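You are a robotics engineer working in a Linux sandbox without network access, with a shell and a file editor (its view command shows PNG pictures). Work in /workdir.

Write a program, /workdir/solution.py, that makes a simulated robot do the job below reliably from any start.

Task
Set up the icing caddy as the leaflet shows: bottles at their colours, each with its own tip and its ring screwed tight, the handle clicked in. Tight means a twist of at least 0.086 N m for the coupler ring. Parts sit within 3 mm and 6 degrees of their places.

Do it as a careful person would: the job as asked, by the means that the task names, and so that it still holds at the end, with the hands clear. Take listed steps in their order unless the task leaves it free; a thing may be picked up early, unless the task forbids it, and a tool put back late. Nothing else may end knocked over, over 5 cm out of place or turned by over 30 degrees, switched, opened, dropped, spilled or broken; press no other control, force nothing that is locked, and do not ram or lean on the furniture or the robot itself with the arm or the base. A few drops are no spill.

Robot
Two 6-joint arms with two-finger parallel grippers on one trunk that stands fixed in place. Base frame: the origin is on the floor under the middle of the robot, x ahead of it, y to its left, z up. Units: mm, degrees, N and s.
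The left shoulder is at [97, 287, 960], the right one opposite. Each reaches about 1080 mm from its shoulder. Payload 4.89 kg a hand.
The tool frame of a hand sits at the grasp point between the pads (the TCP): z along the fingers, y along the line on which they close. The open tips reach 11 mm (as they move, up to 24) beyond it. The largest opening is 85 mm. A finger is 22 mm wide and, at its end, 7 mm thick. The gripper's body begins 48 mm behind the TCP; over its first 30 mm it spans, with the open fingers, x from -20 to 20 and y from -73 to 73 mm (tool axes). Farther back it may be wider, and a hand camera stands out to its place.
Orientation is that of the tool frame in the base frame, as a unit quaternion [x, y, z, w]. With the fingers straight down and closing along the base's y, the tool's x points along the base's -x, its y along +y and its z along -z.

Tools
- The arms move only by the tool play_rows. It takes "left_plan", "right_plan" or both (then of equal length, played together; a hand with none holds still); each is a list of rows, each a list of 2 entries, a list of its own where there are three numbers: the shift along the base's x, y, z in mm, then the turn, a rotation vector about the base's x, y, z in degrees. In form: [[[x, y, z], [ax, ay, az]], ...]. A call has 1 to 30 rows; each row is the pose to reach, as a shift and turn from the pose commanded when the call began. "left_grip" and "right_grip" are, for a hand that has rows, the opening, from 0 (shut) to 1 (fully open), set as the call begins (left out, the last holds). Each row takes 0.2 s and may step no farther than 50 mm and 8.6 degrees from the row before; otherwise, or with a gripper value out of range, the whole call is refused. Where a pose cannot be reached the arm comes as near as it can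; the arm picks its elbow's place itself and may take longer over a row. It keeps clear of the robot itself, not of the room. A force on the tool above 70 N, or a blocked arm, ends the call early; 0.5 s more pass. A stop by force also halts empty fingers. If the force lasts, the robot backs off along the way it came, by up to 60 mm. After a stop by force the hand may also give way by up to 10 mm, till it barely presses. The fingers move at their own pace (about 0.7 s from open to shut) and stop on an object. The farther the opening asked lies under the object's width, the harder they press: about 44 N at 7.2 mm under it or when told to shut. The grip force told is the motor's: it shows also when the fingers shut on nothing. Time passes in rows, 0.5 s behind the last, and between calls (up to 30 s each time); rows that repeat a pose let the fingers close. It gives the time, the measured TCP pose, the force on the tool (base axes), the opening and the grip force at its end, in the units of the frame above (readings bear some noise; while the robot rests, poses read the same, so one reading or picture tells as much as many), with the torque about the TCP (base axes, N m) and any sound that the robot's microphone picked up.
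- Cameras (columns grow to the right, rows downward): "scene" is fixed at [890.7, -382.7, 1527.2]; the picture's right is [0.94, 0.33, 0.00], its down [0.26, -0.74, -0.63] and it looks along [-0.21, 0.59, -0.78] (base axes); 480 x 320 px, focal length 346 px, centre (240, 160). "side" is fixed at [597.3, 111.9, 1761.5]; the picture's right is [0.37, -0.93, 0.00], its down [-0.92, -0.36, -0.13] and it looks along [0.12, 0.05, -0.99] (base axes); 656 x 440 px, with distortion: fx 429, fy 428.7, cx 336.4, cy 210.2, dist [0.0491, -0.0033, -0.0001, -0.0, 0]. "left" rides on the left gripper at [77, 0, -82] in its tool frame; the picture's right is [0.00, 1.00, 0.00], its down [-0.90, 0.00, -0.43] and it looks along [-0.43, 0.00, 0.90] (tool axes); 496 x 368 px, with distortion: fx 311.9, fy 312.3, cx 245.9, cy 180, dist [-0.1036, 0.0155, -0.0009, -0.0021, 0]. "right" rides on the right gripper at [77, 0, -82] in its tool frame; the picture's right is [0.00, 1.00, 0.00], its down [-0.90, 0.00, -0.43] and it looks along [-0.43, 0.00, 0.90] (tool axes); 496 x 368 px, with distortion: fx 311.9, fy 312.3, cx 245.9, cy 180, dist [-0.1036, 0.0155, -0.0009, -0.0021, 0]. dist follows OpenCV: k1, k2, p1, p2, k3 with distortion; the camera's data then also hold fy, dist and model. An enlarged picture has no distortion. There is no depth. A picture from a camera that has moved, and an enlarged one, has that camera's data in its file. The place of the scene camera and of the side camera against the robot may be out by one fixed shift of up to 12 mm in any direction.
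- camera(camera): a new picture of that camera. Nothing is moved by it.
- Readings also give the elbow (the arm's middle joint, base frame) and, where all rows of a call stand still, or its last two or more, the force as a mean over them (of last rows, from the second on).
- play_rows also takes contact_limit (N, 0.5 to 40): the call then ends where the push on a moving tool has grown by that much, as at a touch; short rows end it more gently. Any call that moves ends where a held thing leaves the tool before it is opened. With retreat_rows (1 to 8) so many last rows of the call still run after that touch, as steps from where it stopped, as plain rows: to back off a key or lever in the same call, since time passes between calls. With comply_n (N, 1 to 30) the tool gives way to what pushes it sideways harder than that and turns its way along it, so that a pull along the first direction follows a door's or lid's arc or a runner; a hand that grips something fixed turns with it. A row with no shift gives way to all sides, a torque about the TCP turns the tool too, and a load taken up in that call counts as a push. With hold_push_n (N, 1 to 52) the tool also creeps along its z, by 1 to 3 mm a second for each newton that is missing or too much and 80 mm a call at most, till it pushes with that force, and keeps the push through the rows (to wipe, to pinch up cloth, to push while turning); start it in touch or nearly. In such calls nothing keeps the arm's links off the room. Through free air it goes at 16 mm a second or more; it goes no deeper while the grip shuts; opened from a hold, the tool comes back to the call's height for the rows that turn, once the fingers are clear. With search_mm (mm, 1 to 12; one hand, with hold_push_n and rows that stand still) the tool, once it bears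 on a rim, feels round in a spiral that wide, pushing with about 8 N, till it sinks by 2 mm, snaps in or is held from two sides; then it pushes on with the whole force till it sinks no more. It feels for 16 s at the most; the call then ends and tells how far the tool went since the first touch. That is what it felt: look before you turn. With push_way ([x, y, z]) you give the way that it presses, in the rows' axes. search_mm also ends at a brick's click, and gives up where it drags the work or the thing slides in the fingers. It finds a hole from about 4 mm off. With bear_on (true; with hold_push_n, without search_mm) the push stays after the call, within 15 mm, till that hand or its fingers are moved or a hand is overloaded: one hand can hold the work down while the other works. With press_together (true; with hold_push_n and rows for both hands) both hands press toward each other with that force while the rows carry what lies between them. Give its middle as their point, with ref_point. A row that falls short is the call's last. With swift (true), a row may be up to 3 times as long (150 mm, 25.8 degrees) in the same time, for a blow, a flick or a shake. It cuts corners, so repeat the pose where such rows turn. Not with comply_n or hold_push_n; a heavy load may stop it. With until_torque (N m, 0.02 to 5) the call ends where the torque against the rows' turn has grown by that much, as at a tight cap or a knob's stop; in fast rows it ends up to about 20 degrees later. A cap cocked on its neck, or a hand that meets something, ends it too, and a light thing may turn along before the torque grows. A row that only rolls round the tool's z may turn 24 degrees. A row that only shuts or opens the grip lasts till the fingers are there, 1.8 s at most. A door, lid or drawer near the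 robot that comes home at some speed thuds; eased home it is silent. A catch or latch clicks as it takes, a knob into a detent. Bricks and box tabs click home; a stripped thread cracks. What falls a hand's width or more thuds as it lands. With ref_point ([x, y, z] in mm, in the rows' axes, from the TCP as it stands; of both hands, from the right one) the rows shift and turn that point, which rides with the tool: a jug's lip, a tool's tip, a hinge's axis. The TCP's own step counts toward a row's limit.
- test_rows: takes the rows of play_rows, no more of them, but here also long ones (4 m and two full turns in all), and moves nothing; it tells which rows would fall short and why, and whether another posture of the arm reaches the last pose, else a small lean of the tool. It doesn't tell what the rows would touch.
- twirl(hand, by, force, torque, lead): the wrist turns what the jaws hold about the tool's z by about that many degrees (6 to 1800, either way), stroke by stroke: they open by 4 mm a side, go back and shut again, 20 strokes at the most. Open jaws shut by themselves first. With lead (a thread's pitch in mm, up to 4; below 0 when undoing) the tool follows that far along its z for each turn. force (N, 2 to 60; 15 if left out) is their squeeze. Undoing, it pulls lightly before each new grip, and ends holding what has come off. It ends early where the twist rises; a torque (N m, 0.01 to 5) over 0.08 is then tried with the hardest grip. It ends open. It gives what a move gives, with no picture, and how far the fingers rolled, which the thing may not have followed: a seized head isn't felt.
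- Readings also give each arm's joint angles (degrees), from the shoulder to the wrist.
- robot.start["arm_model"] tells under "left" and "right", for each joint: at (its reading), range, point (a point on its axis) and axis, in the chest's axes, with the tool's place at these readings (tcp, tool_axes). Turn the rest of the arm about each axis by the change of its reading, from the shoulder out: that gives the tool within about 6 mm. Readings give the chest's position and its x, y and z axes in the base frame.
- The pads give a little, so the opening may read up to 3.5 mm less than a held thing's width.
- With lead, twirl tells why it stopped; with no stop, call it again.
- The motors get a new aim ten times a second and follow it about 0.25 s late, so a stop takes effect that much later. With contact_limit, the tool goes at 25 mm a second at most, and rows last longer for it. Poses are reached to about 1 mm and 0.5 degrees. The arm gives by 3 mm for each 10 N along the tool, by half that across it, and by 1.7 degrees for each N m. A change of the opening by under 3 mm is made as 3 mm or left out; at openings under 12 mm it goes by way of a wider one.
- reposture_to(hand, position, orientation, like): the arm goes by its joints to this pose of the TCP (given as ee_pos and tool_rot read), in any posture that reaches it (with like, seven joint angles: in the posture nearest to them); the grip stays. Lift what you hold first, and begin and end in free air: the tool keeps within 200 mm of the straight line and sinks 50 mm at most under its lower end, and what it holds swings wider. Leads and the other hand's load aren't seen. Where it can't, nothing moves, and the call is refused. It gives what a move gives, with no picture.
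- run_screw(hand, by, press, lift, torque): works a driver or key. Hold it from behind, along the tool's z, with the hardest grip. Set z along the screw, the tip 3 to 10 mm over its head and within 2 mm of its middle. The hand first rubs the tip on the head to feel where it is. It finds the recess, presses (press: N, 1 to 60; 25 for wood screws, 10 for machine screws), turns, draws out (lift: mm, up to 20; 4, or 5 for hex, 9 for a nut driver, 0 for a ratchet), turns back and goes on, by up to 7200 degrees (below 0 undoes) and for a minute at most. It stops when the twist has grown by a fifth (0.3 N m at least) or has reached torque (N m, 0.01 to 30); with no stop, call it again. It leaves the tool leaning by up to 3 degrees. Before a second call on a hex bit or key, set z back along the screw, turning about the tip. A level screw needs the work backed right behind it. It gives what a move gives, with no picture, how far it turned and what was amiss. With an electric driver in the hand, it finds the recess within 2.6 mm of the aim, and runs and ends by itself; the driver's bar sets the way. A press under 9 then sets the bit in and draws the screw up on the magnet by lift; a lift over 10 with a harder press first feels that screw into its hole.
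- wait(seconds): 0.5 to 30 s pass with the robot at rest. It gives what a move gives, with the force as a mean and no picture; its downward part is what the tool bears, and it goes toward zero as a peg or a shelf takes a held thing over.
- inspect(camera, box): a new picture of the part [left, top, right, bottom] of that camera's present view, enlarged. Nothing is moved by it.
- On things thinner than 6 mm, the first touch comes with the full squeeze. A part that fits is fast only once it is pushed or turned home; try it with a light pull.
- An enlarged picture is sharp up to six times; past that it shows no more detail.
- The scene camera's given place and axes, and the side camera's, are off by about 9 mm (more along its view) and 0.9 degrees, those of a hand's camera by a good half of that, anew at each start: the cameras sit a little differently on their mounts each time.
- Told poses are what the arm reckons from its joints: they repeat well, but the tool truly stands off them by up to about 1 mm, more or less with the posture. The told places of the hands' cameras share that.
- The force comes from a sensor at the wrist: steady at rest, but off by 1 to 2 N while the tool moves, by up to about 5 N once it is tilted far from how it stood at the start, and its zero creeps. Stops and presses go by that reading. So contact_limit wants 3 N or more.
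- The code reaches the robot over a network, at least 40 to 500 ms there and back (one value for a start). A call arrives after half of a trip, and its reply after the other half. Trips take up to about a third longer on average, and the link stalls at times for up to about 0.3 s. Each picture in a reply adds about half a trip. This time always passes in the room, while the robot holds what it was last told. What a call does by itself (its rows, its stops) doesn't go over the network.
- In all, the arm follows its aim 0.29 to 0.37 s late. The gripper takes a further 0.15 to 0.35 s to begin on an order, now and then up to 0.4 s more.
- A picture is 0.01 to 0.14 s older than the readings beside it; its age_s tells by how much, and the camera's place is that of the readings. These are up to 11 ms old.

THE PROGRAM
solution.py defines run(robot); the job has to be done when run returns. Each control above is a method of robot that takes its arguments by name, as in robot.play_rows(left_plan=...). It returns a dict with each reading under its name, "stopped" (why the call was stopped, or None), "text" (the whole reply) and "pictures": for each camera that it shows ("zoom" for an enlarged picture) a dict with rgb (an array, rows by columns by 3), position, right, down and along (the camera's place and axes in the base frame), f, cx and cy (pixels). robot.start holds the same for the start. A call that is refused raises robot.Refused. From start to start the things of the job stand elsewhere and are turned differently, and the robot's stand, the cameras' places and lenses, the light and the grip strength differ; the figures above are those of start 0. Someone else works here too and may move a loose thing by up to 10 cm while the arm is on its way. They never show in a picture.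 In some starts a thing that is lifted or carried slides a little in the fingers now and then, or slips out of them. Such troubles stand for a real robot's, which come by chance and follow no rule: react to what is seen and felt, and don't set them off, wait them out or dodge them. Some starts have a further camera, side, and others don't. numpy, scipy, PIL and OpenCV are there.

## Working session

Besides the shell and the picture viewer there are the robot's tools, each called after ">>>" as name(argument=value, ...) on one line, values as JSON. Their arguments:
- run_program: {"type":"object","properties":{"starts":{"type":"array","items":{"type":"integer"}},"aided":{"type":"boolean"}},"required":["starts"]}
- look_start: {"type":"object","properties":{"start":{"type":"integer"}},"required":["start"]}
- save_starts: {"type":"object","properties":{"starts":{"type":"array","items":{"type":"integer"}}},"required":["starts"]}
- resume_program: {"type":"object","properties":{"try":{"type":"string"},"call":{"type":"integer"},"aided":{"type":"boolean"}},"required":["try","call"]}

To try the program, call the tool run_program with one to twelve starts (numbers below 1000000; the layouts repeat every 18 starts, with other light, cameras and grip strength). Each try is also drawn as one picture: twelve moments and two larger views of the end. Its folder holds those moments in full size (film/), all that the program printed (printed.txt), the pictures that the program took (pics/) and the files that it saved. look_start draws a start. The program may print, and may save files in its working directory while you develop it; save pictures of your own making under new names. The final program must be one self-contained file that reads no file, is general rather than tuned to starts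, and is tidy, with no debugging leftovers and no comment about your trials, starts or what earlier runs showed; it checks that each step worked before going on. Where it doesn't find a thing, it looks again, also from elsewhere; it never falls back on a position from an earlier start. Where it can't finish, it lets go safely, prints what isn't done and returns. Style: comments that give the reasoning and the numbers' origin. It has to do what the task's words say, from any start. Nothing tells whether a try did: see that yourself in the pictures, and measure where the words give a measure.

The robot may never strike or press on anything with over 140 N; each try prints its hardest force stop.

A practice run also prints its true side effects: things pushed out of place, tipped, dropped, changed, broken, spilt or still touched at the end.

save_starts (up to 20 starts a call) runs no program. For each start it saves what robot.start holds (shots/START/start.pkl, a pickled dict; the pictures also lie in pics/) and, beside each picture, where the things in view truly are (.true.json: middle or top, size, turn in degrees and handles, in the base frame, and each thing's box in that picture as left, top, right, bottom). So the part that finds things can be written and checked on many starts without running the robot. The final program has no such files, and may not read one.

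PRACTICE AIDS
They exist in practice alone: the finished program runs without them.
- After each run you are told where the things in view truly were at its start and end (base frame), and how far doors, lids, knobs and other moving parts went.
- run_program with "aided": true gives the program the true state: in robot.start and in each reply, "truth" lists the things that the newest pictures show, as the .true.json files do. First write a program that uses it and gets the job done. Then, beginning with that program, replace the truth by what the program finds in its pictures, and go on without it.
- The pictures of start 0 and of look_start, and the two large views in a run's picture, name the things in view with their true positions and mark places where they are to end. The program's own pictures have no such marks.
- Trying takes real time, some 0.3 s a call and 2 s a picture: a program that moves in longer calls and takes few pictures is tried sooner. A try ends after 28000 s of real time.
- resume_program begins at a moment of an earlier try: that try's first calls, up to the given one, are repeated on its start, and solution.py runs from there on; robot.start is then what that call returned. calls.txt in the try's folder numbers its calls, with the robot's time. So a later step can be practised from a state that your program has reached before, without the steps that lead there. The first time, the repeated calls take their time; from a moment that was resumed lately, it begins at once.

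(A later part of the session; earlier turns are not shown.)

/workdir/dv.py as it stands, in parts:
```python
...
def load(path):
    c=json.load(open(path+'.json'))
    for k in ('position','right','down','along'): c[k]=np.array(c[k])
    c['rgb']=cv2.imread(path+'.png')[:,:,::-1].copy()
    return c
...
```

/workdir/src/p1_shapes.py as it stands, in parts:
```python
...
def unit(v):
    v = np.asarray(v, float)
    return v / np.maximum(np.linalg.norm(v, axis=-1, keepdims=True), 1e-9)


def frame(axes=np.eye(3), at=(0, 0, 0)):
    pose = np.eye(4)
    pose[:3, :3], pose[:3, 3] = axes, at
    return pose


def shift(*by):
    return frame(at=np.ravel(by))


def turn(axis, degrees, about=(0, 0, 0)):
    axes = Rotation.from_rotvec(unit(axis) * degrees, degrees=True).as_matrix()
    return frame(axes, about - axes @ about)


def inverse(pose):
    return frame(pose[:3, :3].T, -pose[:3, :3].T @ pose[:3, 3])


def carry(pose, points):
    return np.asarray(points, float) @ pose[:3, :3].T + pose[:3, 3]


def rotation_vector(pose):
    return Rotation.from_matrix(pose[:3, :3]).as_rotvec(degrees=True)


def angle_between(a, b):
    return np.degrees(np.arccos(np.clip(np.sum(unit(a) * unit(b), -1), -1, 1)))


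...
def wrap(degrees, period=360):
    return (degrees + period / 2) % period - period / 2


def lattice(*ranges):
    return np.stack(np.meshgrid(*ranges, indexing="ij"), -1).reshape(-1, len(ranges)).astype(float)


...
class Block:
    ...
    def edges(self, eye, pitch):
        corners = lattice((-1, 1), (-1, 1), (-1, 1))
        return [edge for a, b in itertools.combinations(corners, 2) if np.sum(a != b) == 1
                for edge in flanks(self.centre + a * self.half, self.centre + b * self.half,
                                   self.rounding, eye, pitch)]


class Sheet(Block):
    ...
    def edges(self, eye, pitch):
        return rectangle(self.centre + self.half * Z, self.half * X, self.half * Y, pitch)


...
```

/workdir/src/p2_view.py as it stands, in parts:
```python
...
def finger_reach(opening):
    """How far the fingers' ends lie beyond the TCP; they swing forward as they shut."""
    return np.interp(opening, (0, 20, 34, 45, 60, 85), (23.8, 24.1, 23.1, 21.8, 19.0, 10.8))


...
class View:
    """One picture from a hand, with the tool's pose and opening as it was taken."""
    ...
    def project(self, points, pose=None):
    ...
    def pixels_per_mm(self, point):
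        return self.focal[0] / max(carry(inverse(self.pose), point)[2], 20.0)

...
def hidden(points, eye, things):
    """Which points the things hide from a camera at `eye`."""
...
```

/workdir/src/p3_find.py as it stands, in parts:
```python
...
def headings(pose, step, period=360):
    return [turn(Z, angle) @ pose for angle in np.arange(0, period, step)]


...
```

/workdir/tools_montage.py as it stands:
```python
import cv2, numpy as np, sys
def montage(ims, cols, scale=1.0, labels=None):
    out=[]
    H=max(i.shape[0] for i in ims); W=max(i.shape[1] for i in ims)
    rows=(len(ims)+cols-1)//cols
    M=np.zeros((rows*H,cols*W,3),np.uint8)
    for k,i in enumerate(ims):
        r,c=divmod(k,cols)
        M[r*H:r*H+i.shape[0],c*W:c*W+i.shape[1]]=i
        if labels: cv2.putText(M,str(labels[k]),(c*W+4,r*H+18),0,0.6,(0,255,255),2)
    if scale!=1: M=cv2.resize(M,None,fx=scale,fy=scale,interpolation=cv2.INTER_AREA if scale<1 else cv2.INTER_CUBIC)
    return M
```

```bash
cd /workdir && cat > src/p4_arm.py <<'E'
# ---------------------------------------------------------------------------------------------
# The arms
# ---------------------------------------------------------------------------------------------

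class Setback(Exception):
    """A step didn't go as planned. It is tried again after a fresh look at the bench."""


# Link lengths, from the joint positions in robot.start["arm_model"].
UPPER_ARM, FOREARM, WRIST_ASIDE, WRIST_LINK, WRIST_TO_TCP = 425.0, 392.2, 134.0, 100.0, 242.0
LONGEST_SPAN = 814.5   # shoulder to wrist, with the elbow still bent by 9 degrees
SPIN_LIMIT = 168.0     # the last joint ends at 175 degrees either way
OPEN = 85.0
DOWN = turn(Y, 180)    # fingers straight down, the camera on the robot's side


def hand_balls(opening):
    """Balls (x, y, z, radius) that fill the hand; those away from the pads include a margin."""
    y, end = opening / 2, finger_reach(opening)
    finger = np.vstack([
        lattice((-10, 0, 10), (y + 1, y + 6.5), (end - 1,), (1,)),
        lattice((-7, 0, 7), (y + 3.75,), end - np.array([5, 13, 22, 32]), (4,)),
        lattice((0,), (y + 7.5,), end - np.array([16, 26, 36]), (6.5,)),
        lattice((-10, 10), (y + 10,), (end - 46,), (10,)),
        lattice((0,), (y + 22,), (end - 48,), (12,)),
        lattice((0,), (y / 2 + 36,), (end / 2 - 58,), (17,)),
        lattice((0,), (18, 50), (-72,), (24,))])
    body = lattice((0,), (0,), (-112, -155, -198), (45,))
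    return np.vstack([finger, finger * (1, -1, 1, 1), body,
                      [(-38, 0, -103, 24), (55, 0, -118, 20), (81, 0, -101, 27)]])  # plug, camera


class Posture:
    """Where the joints are, elbow up, for each of a stack of tool poses."""

    def __init__(self, arm, tools):
        x, z = tools[:, :3, 0], tools[:, :3, 2]
        centre = tools[:, :3, 3] - WRIST_TO_TCP * z
        flat = (centre - arm.shoulder)[:, :2]
        self.pan = np.arctan2(flat[:, 1], flat[:, 0]) + arm.sign * np.arcsin(
            np.minimum(WRIST_ASIDE / np.linalg.norm(flat, axis=1), 1))
        self.out = np.c_[np.cos(self.pan), np.sin(self.pan), 0 * self.pan]
        left = np.cross(Z, self.out)
        link, aside = unit(np.cross(z, left)), arm.sign * left
        corner = centre - WRIST_LINK * link
        wrist = corner + WRIST_ASIDE * aside
        self.span = np.linalg.norm(wrist - arm.shoulder, axis=1)
        along = np.minimum((self.span + (UPPER_ARM ** 2 - FOREARM ** 2) / self.span) / 2, UPPER_ARM)
        straight = unit(wrist - arm.shoulder)
        elbow = (arm.shoulder + along[:, None] * straight
                 + np.sqrt(UPPER_ARM ** 2 - along ** 2)[:, None] * np.cross(straight, left))
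        self.spin = np.degrees(np.arctan2((np.cross(x, link) * z).sum(1), -(x * link).sum(1)))
        # With the tool nearly along the elbow's axis, the wrist would have to flip.
        self.sound = (abs(self.spin) < SPIN_LIMIT) & (abs((z * left).sum(1)) < 0.88) & (self.span > 330)
        # The joints' housings and the forearm, as balls of 55 mm radius.
        self.balls = np.stack([centre, centre + 25 * link, corner, corner - 15 * aside, wrist + 12 * aside]
                              + [wrist + share * (elbow - wrist) for share in (0.2, 0.4, 0.7, 1)], 1)


def between(a, b, step=45.0, twist=None):
    """Poses from a (left out) to b, at most `step` mm and 6 degrees apart.

    The turn is split into a tilt and a `twist` about the vertical, so what is upright at both ends
    stays upright on the way.
    """
    if twist is None:
        twist = rotation_vector(b @ inverse(a))[2]
    tilt, way = rotation_vector(turn(Z, -twist) @ b @ inverse(a)), (b - a)[:3, 3]
    count = int(max(np.linalg.norm(way) / step, np.hypot(twist, np.linalg.norm(tilt)) / 6)) + 1
    shares = np.arange(1, count + 1)[:, None] / count
    turns = (Rotation.from_rotvec(shares * twist * Z, degrees=True)
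             * Rotation.from_rotvec(shares * tilt, degrees=True)).as_matrix()
    return [frame(axes @ a[:3, :3], a[:3, 3] + share * way) for axes, share in zip(turns, shares)]


class Arm:
    def __init__(self, robot, side):
        self.robot, self.side, self.sign = robot, side, 1 if side == "left" else -1
        self.shoulder = np.add(robot.start["chest position"], robot.start["arm_model"][side]["point"][0])
        self.lens, self.eye = robot.start["pictures"][side], Eye()
        self.load = None  # what the fingers hold, posed in the tool's frame
        self.read(robot.start)

    def read(self, reply):
        self.pose = frame(Rotation.from_quat(reply[self.side + "_tool_rot"]).as_matrix(),
                          reply[self.side + "_ee_pos"])
        self.opening, self.text = reply[self.side + "_grip_width"], reply["text"]
        self.force, self.torque = (np.array(reply[self.side + key]) for key in ("_wrist_force", "_wrist_torque"))
        return reply["stopped"]

    @property
    def held(self):
        return self.load.at(self.pose @ self.load.pose)

    def play(self, poses, opening=None, step=45.0, **how):
        """Takes the tool through the poses; returns why it was stopped, or None."""
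        poses = [pose for a, b in zip([self.pose, *poses], poses) for pose in between(a, b, step)]
        if opening is not None:
            how[self.side + "_grip"] = float(np.clip(opening / OPEN, 0, 1))
        for first in range(0, len(poses), 28):  # 28 rows of 6 degrees stay under half a turn
            how[self.side + "_plan"] = [
                [(pose - self.pose)[:3, 3].tolist(), rotation_vector(pose @ inverse(self.pose)).tolist()]
                for pose in poses[first:first + 28]]
            stopped = self.read(self.robot.play_rows(**how))
            if stopped:
                return stopped
        return None

    def go(self, poses, opening=None, step=45.0, within=3.0):
        """A move through free air that has to end within so many mm of its last pose."""
        goal = poses[-1]
        for _ in range(3):
            stopped = self.play([*poses, goal, goal], opening, step)  # the repeats let the arm settle
            if stopped:
                raise Setback(f"the {self.side} arm was stopped: {stopped}")
            miss = max(np.linalg.norm((goal - self.pose)[:3, 3]),
                       2 * np.linalg.norm(rotation_vector(goal @ inverse(self.pose))))
            if miss < within:
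                return
            poses, opening = [], None
        if miss > 4:
            raise Setback(f"the {self.side} arm fell short of its aim")

    def feel(self, goal, newtons, step=4.0):
        """A slow move that ends at the first touch; tells whether there was one."""
        return bool(self.play([goal], step=step, contact_limit=newtons))

    def grip(self, opening):
        self.read(self.robot.play_rows(**{self.side + "_plan": [[[0, 0, 0], [0, 0, 0]]],
                                          self.side + "_grip": float(np.clip(opening / OPEN, 0, 1))}))

    def picture(self, close_on=None, margin=12.0):
        """A view from this hand: the whole one, or one enlarged round a thing."""
        if close_on is None:
            picture = self.robot.camera(camera=self.side)["pictures"][self.side]
        else:
            wide = View(self.lens, self.pose, self.opening, self.eye)
            pixels = wide.project(carry(close_on.pose, close_on.shape.bounds)).clip(0, wide.size)
            needed = np.ptp(pixels, axis=0) + 2 * margin * wide.pixels_per_mm(close_on.middle)
            size = wide.size * np.clip((needed / wide.size).max(), 1 / 6, 1)  # sharp up to six times
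            low = np.clip((pixels.min(0) + pixels.max(0) - size) / 2, 0, wide.size - size)
            box = np.r_[low, low + size].astype(int).tolist()
            picture = self.robot.inspect(camera=self.side, box=box)["pictures"]["zoom"]
        # The picture's axes tell the tool's turn more finely than the rounded quaternion does.
        axes = Rotation.from_matrix(np.c_[picture["right"], picture["down"], picture["along"]]).as_matrix()
        return View(picture, frame(axes @ NOMINAL_MOUNT[:3, :3].T, self.pose[:3, 3]), self.opening, self.eye)


E
cat > src/p5_plan.py <<'E'
# ---------------------------------------------------------------------------------------------
# Planning: ways to hold a part, and routes that touch nothing
# ---------------------------------------------------------------------------------------------

HOVER = 65.0  # the hand comes straight down from this height; there the part is in mid-picture


class Grasp:
    """The tool's pose in a part's frame, the part's width there and the opening to come with."""

    def __init__(self, pose, width, opening, cost):
        self.pose, self.width, self.opening, self.cost = pose, width, opening, cost


def pinches(width, floor, openings, leans):
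    """Grasps across a part's axis, with the pads' lowest corner `floor` mm up the part."""
    return [Grasp(shift(0, 0, floor + 11 * abs(np.sin(np.radians(lean)))) @ turn(Y, lean) @ DOWN
                  @ shift(0, 0, -finger_reach(width)), width, opening, (lean / 20) ** 2 + 2 * k)
            for lean in sorted({sign * lean for lean in leans for sign in (-1, 1)})
            for k, opening in enumerate(openings)]


def tip_grasps():
    """Steep leans stand a fallen tip up; the square-on grasps only move it as it lies."""
    square_on = [Grasp(shift(0, 0, 14) @ turn(Y, -sign * 102) @ DOWN @ shift(0, 0, 6 - finger_reach(17)),
                       17.5, 32, 3) for sign in (-1, 1)]
    return pinches(17.5, 3, (32, 26), (0, 6, 12, 20, 30, 40, 50, 62, 70)) + square_on


def handle_grasps():
    """The wooden grip in the middle of the pads, the hand leaning along it or rolled round it."""
    return [Grasp(shift(0, 0, GRIP_Z) @ turn(X, roll) @ turn(Y, lean) @ DOWN @ shift(0, 0, -5), 21.6, 50,
                  (roll / 20) ** 2 + (lean / 12) ** 2)
            for roll in (0, 8, -8, 16, -16, 24, -24, 32, -32, 40, -40) for lean in (0, 10, -10, 20, -20)]


# For each shape: its grasps, and the turns about its z that leave it the same. The bottle is held
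# above 36 mm because 28 mm of it go into the pocket.
GRASPS = {BOTTLE: (pinches(41, 36, (60, 50), (0, 6, 12, 20, 30, 40, 50)), 90),
          RING: (pinches(33.8, 2.5, (52, 42), (0, 6, 12, 20, 30, 40)), 15),
          HANDLE: (handle_grasps(), 180),
          **{shape: (tip_grasps(), 15) for shape in TIPS.values()}}


class Room:
    """What the arms have to keep clear of."""

    def __init__(self):
        self.things = {}
        self.clutter = None
        self.level = None    # the bench's height
        self.wall = np.inf   # nothing of the arm may go farther left than this

    def others(self, *names):
        return [thing for name, thing in self.things.items() if name not in names]

    def clearances(self, arm, tools, opening, ignore=(), load=None):
        """For each obstacle and tool pose, the gap left by arm, hand and load; the bench is first."""
        balls = hand_balls(opening)
        if load is not None:
            points = carry(load.pose, load.shape.edges(1000 * X)[0][::3])
            balls = np.vstack([balls, np.c_[points, np.zeros(len(points))]])
        centres = balls[:, :3] @ tools[:, :3, :3].transpose(0, 2, 1) + tools[:, None, :3, 3]
        links = Posture(arm, tools).balls
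        centres, radii = np.hstack([centres, links]), np.r_[balls[:, 3], np.full(links.shape[1], 55.0)]
        gaps = [(centres[..., 2] - radii).min(1) - self.level, self.wall - (centres[..., 1] + radii).max(1)]
        for thing in self.others(*ignore):
            near = np.linalg.norm(centres - thing.middle, axis=-1) - radii < np.linalg.norm(thing.shape.box.half) + 25
            gap = np.full(near.shape, 25.0)
            gap[near] = thing.distance(centres[near]) - np.broadcast_to(radii, near.shape)[near]
            gaps.append(gap.min(1))
        return np.array(gaps + [(self.clutter.distance(centres) - radii).min(1)])

    def pose_costs(self, arm, tools, openings, ignore, heights):
        """What speaks against each tool pose and the way straight up from it; inf if it won't do."""
        cost = np.zeros(len(tools))
        for height in (0, max(heights)):
            posture = Posture(arm, shift(0, 0, height) @ tools)
            cost += np.where(posture.sound & (posture.span < LONGEST_SPAN), 0, np.inf)
        cost += np.exp((np.minimum(posture.span, LONGEST_SPAN) - 805) / 8) + (posture.spin / 110) ** 2
        tightest = None
        for height, opening in itertools.product(heights, openings):
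            fine = np.isfinite(cost)
            if not fine.any():
                return cost
            gaps = self.clearances(arm, shift(0, 0, height) @ tools[fine], opening, ignore)
            if tightest is None:
                tightest = np.full((len(gaps), len(tools)), np.inf)
            tightest[:, fine] = np.minimum(tightest[:, fine], gaps)
            cost[tightest.min(0) < 0.3] = np.inf
        return cost + 8 * np.exp(-np.maximum(tightest[1:], 0) / 4).sum(0)

    def holds(self, arm, thing, grasps, ignore, leaving=False):
        """For each grasp, the least cost of using it on the thing, and the tool's pose for that.

        When `leaving` the thing, the fingers open only as far as it takes to let go.
        """
        variants = np.array(headings(np.eye(4), GRASPS[thing.shape][1]))
        tools = thing.pose @ variants[None] @ np.array([grasp.pose for grasp in grasps])[:, None]
        costs = np.zeros(tools.shape[:2])
        openings = np.array([release_opening(grasp) if leaving else grasp.opening for grasp in grasps])
        for opening in set(openings):
            same = openings == opening
            costs[same] = self.pose_costs(arm, tools[same].reshape(-1, 4, 4), (grasps[0].width, opening),
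                                          ignore, (0, 15, 38, HOVER)).reshape(-1, len(variants))
        best = costs.argmin(1)
        return costs.min(1), tools[np.arange(len(best)), best]

    def tucked_in(self, arm, tools):
        """The poses, drawn in where they would overstretch the arm or bring it to the wall."""
        tools = np.array(tools)
        for _ in range(6):
            posture = Posture(arm, tools)
            tools[:, :3, 3] -= np.maximum(posture.span - LONGEST_SPAN, 0)[:, None] * posture.out
            tools[:, 1, 3] -= np.maximum(posture.balls[..., 1].max(1) + 55 - self.wall, 0)
        return tools

    def route(self, arm, goal, opening):
        """Poses to the goal: up, across and down, and no higher than is needed.

        An empty hand goes over everything that stands loose, as that may have been moved.
        """
        ends = np.array([arm.pose, goal])
        posture = Posture(arm, ends)
        twist = 2 * np.degrees(np.arctan2(*Rotation.from_matrix((goal @ inverse(arm.pose))[:3, :3]).as_quat()[2:]))
        allowed = np.degrees(np.diff(posture.pan)[0]) - np.diff(posture.spin)[0]  # not through the joint's stop
        twist = allowed + wrap(twist - allowed)
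        gaps = self.clearances(arm, ends, opening, load=arm.load)
        wanted = np.minimum(gaps.min(1, keepdims=True) - 1, 15)
        wanted[1] = min(wanted[1], -1)
        short = np.linalg.norm((goal - arm.pose)[:3, 3]) < 60
        best = (-np.inf, None)
        for height in (0, 60, 110, 160, 220, 300)[0 if short or arm.load else 2:]:
            a, b = (shift(0, 0, max(height - gap, 0)) @ end for end, gap in zip(ends, gaps[0]))
            poses = self.tucked_in(arm, between(arm.pose, a, 15) + between(a, b, 15, twist) + between(b, goal, 15))
            spare = (self.clearances(arm, poses, opening, load=arm.load) - wanted).min()
            if np.all(abs(Posture(arm, poses).spin) < SPIN_LIMIT + 5) and spare > best[0]:
                best = (spare, poses)
            if best[0] >= 0:
                break
        if best[0] < -10:
            raise Setback(f"the {arm.side} arm has no clear way")
        return thinned(best[1])

    def viewpoints(self, arm, thing, count):
        """Tool poses for close views of the thing, from directions well apart."""
        aims = [turn(Z, yaw) @ turn(Y, -lean) @ DOWN @ arm.eye.mount @ turn(X, 8)  # clear of the fingers
                for yaw in range(0, 360, 20) for lean in (0, 15, 30)]
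        cameras = [shift(thing.middle) @ frame(aim[:3, :3]) @ shift(0, 0, -distance) @ turn(X, -8)
                   for aim in aims for distance in (210, 270, 340)]
        tools = np.array(cameras) @ inverse(arm.eye.mount)
        eyes = np.array(cameras)[:, :3, 3]
        cost = self.pose_costs(arm, tools, (OPEN,), (), (0, -15)) + np.linalg.norm(eyes - thing.middle, axis=1) / 50
        corners = thing.middle + 0.7 * (carry(thing.pose, thing.shape.bounds) - thing.middle)
        for k in np.flatnonzero(np.isfinite(cost)):
            cost[k] += 8 * hidden(corners, eyes[k], self.others(thing.name)).mean()
        chosen = []
        while len(chosen) < count and np.isfinite(cost).any():
            k = cost.argmin()
            chosen.append(tools[k])
            cost += 8 * np.exp(-(angle_between(eyes - thing.middle, eyes[k] - thing.middle) / 28) ** 2)
        return chosen


def release_opening(grasp):
    return min(grasp.opening, grasp.width + 11)


def thinned(poses):
    """Only as many of the closely spaced poses as the rows' limits need."""
    kept = [poses[0]]
    for pose, following in zip(poses[1:], poses[2:]):
        if (np.linalg.norm((following - kept[-1])[:3, 3]) > 35
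                or np.linalg.norm(rotation_vector(following @ inverse(kept[-1]))) > 5.9):
            kept.append(pose)
    return kept + [poses[-1]]


E
cat > t_kin.py <<'E'
from dev import *
class R: pass
for s in (0,3,7):
    r=R(); r.start=pickle.load(open(f'shots/{s}/start.pkl','rb'))
    for side in ('left','right'):
        a=Arm(r,side); p=Posture(a,a.pose[None])
        print(side,r.start[side+'_joint angles'],'pan',np.degrees(p.pan),'spin',p.spin,'elbow',p.balls[0,-1],r.start[side+'_elbow'],p.span,p.sound)
        q=Posture(a,(turn(Z,30,a.pose[:3,3])@a.pose)[None]); print('  after +30 yaw',q.spin)
E
python t_kin.py
```

```text
left [-15.6, -7.3, 0.0, 115.7, 108.4, 90.0, -15.6] pan [15.62] spin [15.62] elbow [   7.44  405.31 1381.48] [10.1, 399.0, 1381.9] [435.48] [ True]
  after +30 yaw [-14.38]
right [17.6, 9.2, 0.0, 92.0, 101.3, 90.0, 17.6] pan [17.59] spin [17.59] elbow [ 124.66 -399.5  1379.55] [123.1, -393.0, 1378.9] [567.65] [ True]
  after +30 yaw [-12.43]
left [-8.6, -14.9, 0.0, 121.0, 106.1, 90.0, -8.6] pan [8.63] spin [8.63] elbow [ -48.33  403.61 1370.65] [-46.9, 397.0, 1370.9] [403.3] [ True]
  after +30 yaw [-21.41]
right [22.4, 13.8, 0.0, 82.2, 96.1, 89.9, 22.4] pan [22.38] spin [22.38] elbow [ 153.72 -381.44 1372.92] [151.0, -374.8, 1372.9] [615.62] [ True]
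  after +30 yaw [-7.63]
left [-10.1, -11.9, 0.0, 108.6, 96.9, 90.0, -10.3] pan [10.15] spin [10.38] elbow [ -26.29  404.53 1376.04] [-25.0, 397.8, 1376.1] [477.02] [ True]
  after +30 yaw [-19.65]
right [25.4, 17.6, 0.0, 80.4, 98.1, 90.0, 25.4] pan [25.44] spin [25.32] elbow [ 175.71 -365.02 1365.46] [173.2, -357.9, 1365.2] [623.78] [ True]
  after +30 yaw [-4.71]
```

```bash
cd /workdir && ls -la . src && cat src/p1_shapes.py
```

```text
.:
total 116
drwxr-xr-x  9 agent agent 4096 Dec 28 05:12 .
drwxr-xr-x 22 root  root  4096 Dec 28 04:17 ..
drwxr-xr-x  2 agent agent 4096 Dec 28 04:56 data
-rw-r--r--  1 agent agent 2668 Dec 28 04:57 dev.py
-rw-r--r--  1 agent agent 1018 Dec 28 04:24 dv.py
-rw-r--r--  1 agent agent 2673 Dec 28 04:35 lib0.py
-rw-r--r--  1 agent agent  533 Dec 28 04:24 mv.py
drwxr-xr-x  2 agent agent 4096 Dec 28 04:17 pics
drwxr-xr-x 31 agent agent 4096 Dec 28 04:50 runs
drwxr-xr-x 20 agent agent 4096 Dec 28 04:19 shots
-rw-r--r--  1 agent agent 4217 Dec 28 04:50 solution.py
drwxr-xr-x  2 agent agent 4096 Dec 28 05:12 src
drwxr-xr-x  3 agent agent 4096 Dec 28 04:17 start0
-rw-r--r--  1 agent agent  927 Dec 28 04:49 t_cal.py
-rw-r--r--  1 agent agent 1789 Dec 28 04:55 t_col.py
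-rw-r--r--  1 agent agent 1999 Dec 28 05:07 t_find.py
-rw-r--r--  1 agent agent 1180 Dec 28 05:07 t_find2.py
-rw-r--r--  1 agent agent  440 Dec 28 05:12 t_kin.py
-rw-r--r--  1 agent agent  552 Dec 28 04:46 t_m.py
-rw-r--r--  1 agent agent  472 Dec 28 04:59 t_show.py
-rw-r--r--  1 agent agent 2904 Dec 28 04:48 t_tune1.py
-rw-r--r--  1 agent agent 2516 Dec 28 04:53 t_tune2.py
-rw-r--r--  1 agent agent 2163 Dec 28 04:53 t_tune3.py
-rw-r--r--  1 agent agent  998 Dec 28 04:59 t_tune4.py
-rw-r--r--  1 agent agent  554 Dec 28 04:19 tools_montage.py
-rw-r--r--  1 agent agent 2512 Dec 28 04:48 tune.py
drwxr-xr-x  2 agent agent 4096 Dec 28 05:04 v

src:
total 68
drwxr-xr-x 2 agent agent  4096 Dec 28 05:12 .
drwxr-xr-x 9 agent agent  4096 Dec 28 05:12 ..
-rw-r--r-- 1 agent agent 10094 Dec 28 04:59 p1_shapes.py
-rw-r--r-- 1 agent agent 15470 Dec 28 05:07 p2_view.py
-rw-r--r-- 1 agent agent  9230 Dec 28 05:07 p3_find.py
-rw-r--r-- 1 agent agent  8064 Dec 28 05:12 p4_arm.py
-rw-r--r-- 1 agent agent  9445 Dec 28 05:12 p5_plan.py
import itertools

import cv2
import numpy as np
from scipy import ndimage
from scipy.spatial.transform import Rotation

X, Y, Z = np.eye(3)


# ---------------------------------------------------------------------------------------------
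# Poses: 4 x 4 matrices, in mm and degrees
# ---------------------------------------------------------------------------------------------

def unit(v):
    v = np.asarray(v, float)
    return v / np.maximum(np.linalg.norm(v, axis=-1, keepdims=True), 1e-9)


def frame(axes=np.eye(3), at=(0, 0, 0)):
    pose = np.eye(4)
    pose[:3, :3], pose[:3, 3] = axes, at
    return pose


def shift(*by):
    return frame(at=np.ravel(by))


def turn(axis, degrees, about=(0, 0, 0)):
    axes = Rotation.from_rotvec(unit(axis) * degrees, degrees=True).as_matrix()
    return frame(axes, about - axes @ about)


def inverse(pose):
    return frame(pose[:3, :3].T, -pose[:3, :3].T @ pose[:3, 3])


def carry(pose, points):
    return np.asarray(points, float) @ pose[:3, :3].T + pose[:3, 3]


def rotation_vector(pose):
    return Rotation.from_matrix(pose[:3, :3]).as_rotvec(degrees=True)


def angle_between(a, b):
    return np.degrees(np.arccos(np.clip(np.sum(unit(a) * unit(b), -1), -1, 1)))


def heading(v):
    return np.degrees(np.arctan2(v[1], v[0]))


def wrap(degrees, period=360):
    return (degrees + period / 2) % period - period / 2


def lattice(*ranges):
    return np.stack(np.meshgrid(*ranges, indexing="ij"), -1).reshape(-1, len(ranges)).astype(float)


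# ---------------------------------------------------------------------------------------------
# Shapes. A solid tells how far points are from it (for clearance and for what hides what) and
# which edges a camera at `eye` may see of it, as points with tangents.
# ---------------------------------------------------------------------------------------------

def line(a, b, pitch):
    """Points along an edge; its very ends are left out, where other edges meet it."""
    a, b = np.asarray(a, float), np.asarray(b, float)
    n = max(1, int(np.linalg.norm(b - a) / pitch))
    share = (np.arange(n) + 1) / (n + 1)
    return a + share[:, None] * (b - a), np.tile(unit(b - a), (n, 1))


def circle(centre, radius, pitch):
    angle = np.linspace(0, 2 * np.pi, max(10, int(2 * np.pi * radius / pitch)), endpoint=False)
    out = np.c_[np.cos(angle), np.sin(angle), 0 * angle]
    return centre + radius * out, np.cross(Z, out)


def rectangle(centre, half_u, half_v, pitch):
    corners = [np.add(centre, np.multiply(half_u, i) + np.multiply(half_v, j))
               for i, j in ((-1, -1), (1, -1), (1, 1), (-1, 1))]
    return [line(corners[k - 1], corners[k], pitch) for k in range(4)]


def flanks(a, b, radius, eye, pitch):
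    """Both outlines of a round bar from a to b."""
    points, tangents = line(a, b, pitch)
    side = radius * unit(np.cross(tangents, eye - points))
    return [(points + side, tangents), (points - side, tangents)] if radius else [(points, tangents)]


class Block:
    def __init__(self, centre, size, rounding=0.0):
        self.centre, self.rounding = np.array(centre, float), rounding
        self.half = np.array(size) / 2 - rounding

    def distance(self, points):
        q = np.abs(points - self.centre) - self.half
        return np.linalg.norm(np.maximum(q, 0), axis=-1) + np.minimum(q.max(-1), 0) - self.rounding

    def edges(self, eye, pitch):
        corners = lattice((-1, 1), (-1, 1), (-1, 1))
        return [edge for a, b in itertools.combinations(corners, 2) if np.sum(a != b) == 1
                for edge in flanks(self.centre + a * self.half, self.centre + b * self.half,
                                   self.rounding, eye, pitch)]


class Sheet(Block):
    """A block of which only the upper face is real; the depth stands for whatever props it up."""

    def edges(self, eye, pitch):
        return rectangle(self.centre + self.half * Z, self.half * X, self.half * Y, pitch)


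class Bar:
    def __init__(self, a, b, radius):
        self.a, self.b, self.radius = np.array(a, float), np.array(b, float), radius

    def distance(self, points):
        along = self.b - self.a
        share = np.clip((points - self.a) @ along / (along @ along), 0, 1)
        return np.linalg.norm(points - self.a - share[..., None] * along, axis=-1) - self.radius

    def edges(self, eye, pitch):
        return flanks(self.a, self.b, self.radius, eye, pitch)


class Lathe:
    """A profile of (radius, height) pairs turned about an axis; `rims` are its sharp circles."""

    def __init__(self, profile, rims, pose=np.eye(4)):
        self.profile, self.rims, self.pose = np.array(profile, float), rims, pose
        self.back = inverse(pose)

    def distance(self, points):
        local = carry(self.back, points)
        r, z = np.hypot(local[..., 0], local[..., 1]), local[..., 2]
        nearest, inside = np.full(r.shape, np.inf), np.zeros(r.shape, bool)
        for (r0, z0), (r1, z1) in zip(self.profile, self.profile[1:]):
            dr, dz = r1 - r0, z1 - z0
            share = np.clip(((r - r0) * dr + (z - z0) * dz) / (dr * dr + dz * dz), 0, 1)
            nearest = np.minimum(nearest, (r - r0 - share * dr) ** 2 + (z - z0 - share * dz) ** 2)
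            if dz:
                inside ^= ((z0 > z) != (z1 > z)) & (r < r0 + (z - z0) * dr / dz)
        return np.where(inside, -1, 1) * np.sqrt(nearest)

    def edges(self, eye, pitch):
        eye = carry(self.back, eye)
        found = [circle(z * Z, r, pitch) for r, z in self.profile[list(self.rims)]]
        for (r0, z0), (r1, z1) in zip(self.profile, self.profile[1:]):
            if z1 - z0 < 3:
                continue
            # A cone's outline lies where its normal is square to the line of sight.
            cosine = (r0 + (r1 - r0) / (z1 - z0) * (eye[2] - z0)) / max(np.hypot(*eye[:2]), 1e-6)
            if abs(cosine) < 0.9:
                for angle in np.arctan2(eye[1], eye[0]) + np.arccos(cosine) * np.array([-1, 1]):
                    out = np.array([np.cos(angle), np.sin(angle), 0])
                    found.append(line(r0 * out + z0 * Z, r1 * out + z1 * Z, pitch))
        return [(carry(self.pose, p), t @ self.pose[:3, :3].T) for p, t in found]


class Shape:
    """Solids, drawn edges (`marks`) and, as `bounds`, the corners of a box round it all."""

    def __init__(self, solids, low, high, pitch, marks=()):
        self.solids, self.pitch, self.marks = solids, pitch, list(marks)
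        self.box = Block(np.add(low, high) / 2, np.subtract(high, low))
        self.bounds = lattice(*zip(low, high))

    def distance(self, points, exact_within=25):
        result = self.box.distance(points)
        near = result < exact_within
        if near.any() and self.solids:
            result[near] = np.min([solid.distance(points[near]) for solid in self.solids], 0)
        return result

    def edges(self, eye):
        found = self.marks + [edge for solid in self.solids for edge in solid.edges(eye, self.pitch)]
        return np.vstack([p for p, _ in found]), np.vstack([t for _, t in found])


# The parts' dimensions, as measured on them. Each frame has its origin under the part's middle.
POCKET_X = {"pink": 66.0, "green": 0.0, "blue": -66.0}  # caddy: x along it, y to the colour labels
CADDY_TOP, POCKET_FLOOR, LABEL_Y = 40.0, 12.0, 33.0
LEG_X, LEG_DEPTH = 113.0, 20.0      # the handle's legs and the caddy's holes for them
GRIP_Z, REST_FLOOR = 140.0, 4.0     # the wooden grip over the legs' ends; the ends in the rest
BODY_TOP, NECK_TOP, BOTTLE_TOP = 60.0, 82.0, 91.0
TIP_HEIGHT, RING_HEIGHT, RACK_TOP = 34.0, 17.0, 10.0
RING_STARTS, RING_HOME = 75.0, 69.0  # the ring's lower edge on the bottle: two turns apart
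THREAD_PITCH = 3.0
TIP_OF = {"pink": "silver", "green": "gold", "blue": "black"}  # the leaflet's step 3

CADDY = Shape(
    [Block((0, 0, 22), (260, 84, 35))], (-130, -42, 0), (130, 42, 40), 5,
    [edge for x in POCKET_X.values()
     for edge in rectangle((x, LABEL_Y, 40.3), 20.1 * X, 6.6 * Y, 3)
     + rectangle((x, 42.1, 22.8), 20.2 * X, 9.9 * Z, 4)])
BOTTLE = Shape(
    [Block((0, 0, 30.2), (41.2, 41.2, 60.4), 2.5),
     Lathe([(0, 55), (19.5, 55), (19.5, 60.6), (12.7, 68), (12.5, 81.7), (7.8, 81.7), (5.8, 91.3),
            (0, 91.3)], (2, 4, 6))],
    (-21, -21, 0), (21, 21, 91), 3)
RING = Shape(
    [Lathe([(13.4, 0), (17, 0), (17, 15.5), (15.6, 17.1), (9.75, 17.1), (9.75, 14), (13.4, 14),
            (13.4, 0)], (0, 1, 3, 4))],
    (-17, -17, 0), (17, 17, 17), 2.5)
TIPS = {name: Shape(
    [Lathe([(0, 0), (11.25, 0), (11.25, 1), (9.2, 1), (8.15, 12.8), (nose, 34.2), (0, 34.2)], (2, 3, 5))],
    (-11, -11, 0), (11, 11, 34), 2) for name, nose in (("silver", 2.0), ("gold", 5.7), ("black", 4.0))}
RACK = Shape(
    [Block((0, 0, 5), (150, 47.4, 10), 2.3)]
    + [Lathe([(0, 9), (6.6, 9), (4.5, 22), (0, 22)], (2,), shift(x, 0, 0)) for x in (-50, 0, 50)],
    (-75, -24, 0), (75, 24, 22), 4)
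REST = Shape([Block((0, 0, 16.5), (270.4, 50.4, 33))], (-135, -25, 0), (135, 25, 34), 6)
LEAFLET = Shape([Sheet((0, 0, -20), (421, 300, 40))], (-210, -150, -40), (210, 150, 0), 10)
LEAFLET_STANCE = shift(0, 0, 4) @ turn(X, 60.2) @ shift(0, 150, 0)  # it leans back from its lower edge
HANDLE = Shape(
    [Lathe([(0, -50), (9.5, -50), (10.9, -48), (10.9, 48), (9.5, 50), (0, 50)], (1, 4),
           shift(0, 0, GRIP_Z) @ turn(Y, 90)),
     Bar((-97, 0, GRIP_Z), (97, 0, GRIP_Z), 4)]
    + [Bar((s * x0, 0, z0), (s * x1, 0, z1), 4) for s in (-1, 1)
       for x0, z0, x1, z1 in ((LEG_X, 4, LEG_X, 123), (LEG_X, 123, 108, 135), (108, 135, 97, GRIP_Z))],
    (-118, -11, 0), (118, 11, 151), 5)


class Thing:
    def __init__(self, name, shape, pose):
        self.name, self.shape, self.pose = name, shape, pose

    @property
    def middle(self):
        return carry(self.pose, self.shape.box.centre)

    @property
    def tilt(self):
        return angle_between(self.pose[:3, 2], Z)

    def at(self, pose):
        return Thing(self.name, self.shape, pose)

    def distance(self, points, exact_within=25):
        return self.shape.distance(carry(inverse(self.pose), points), exact_within)
```

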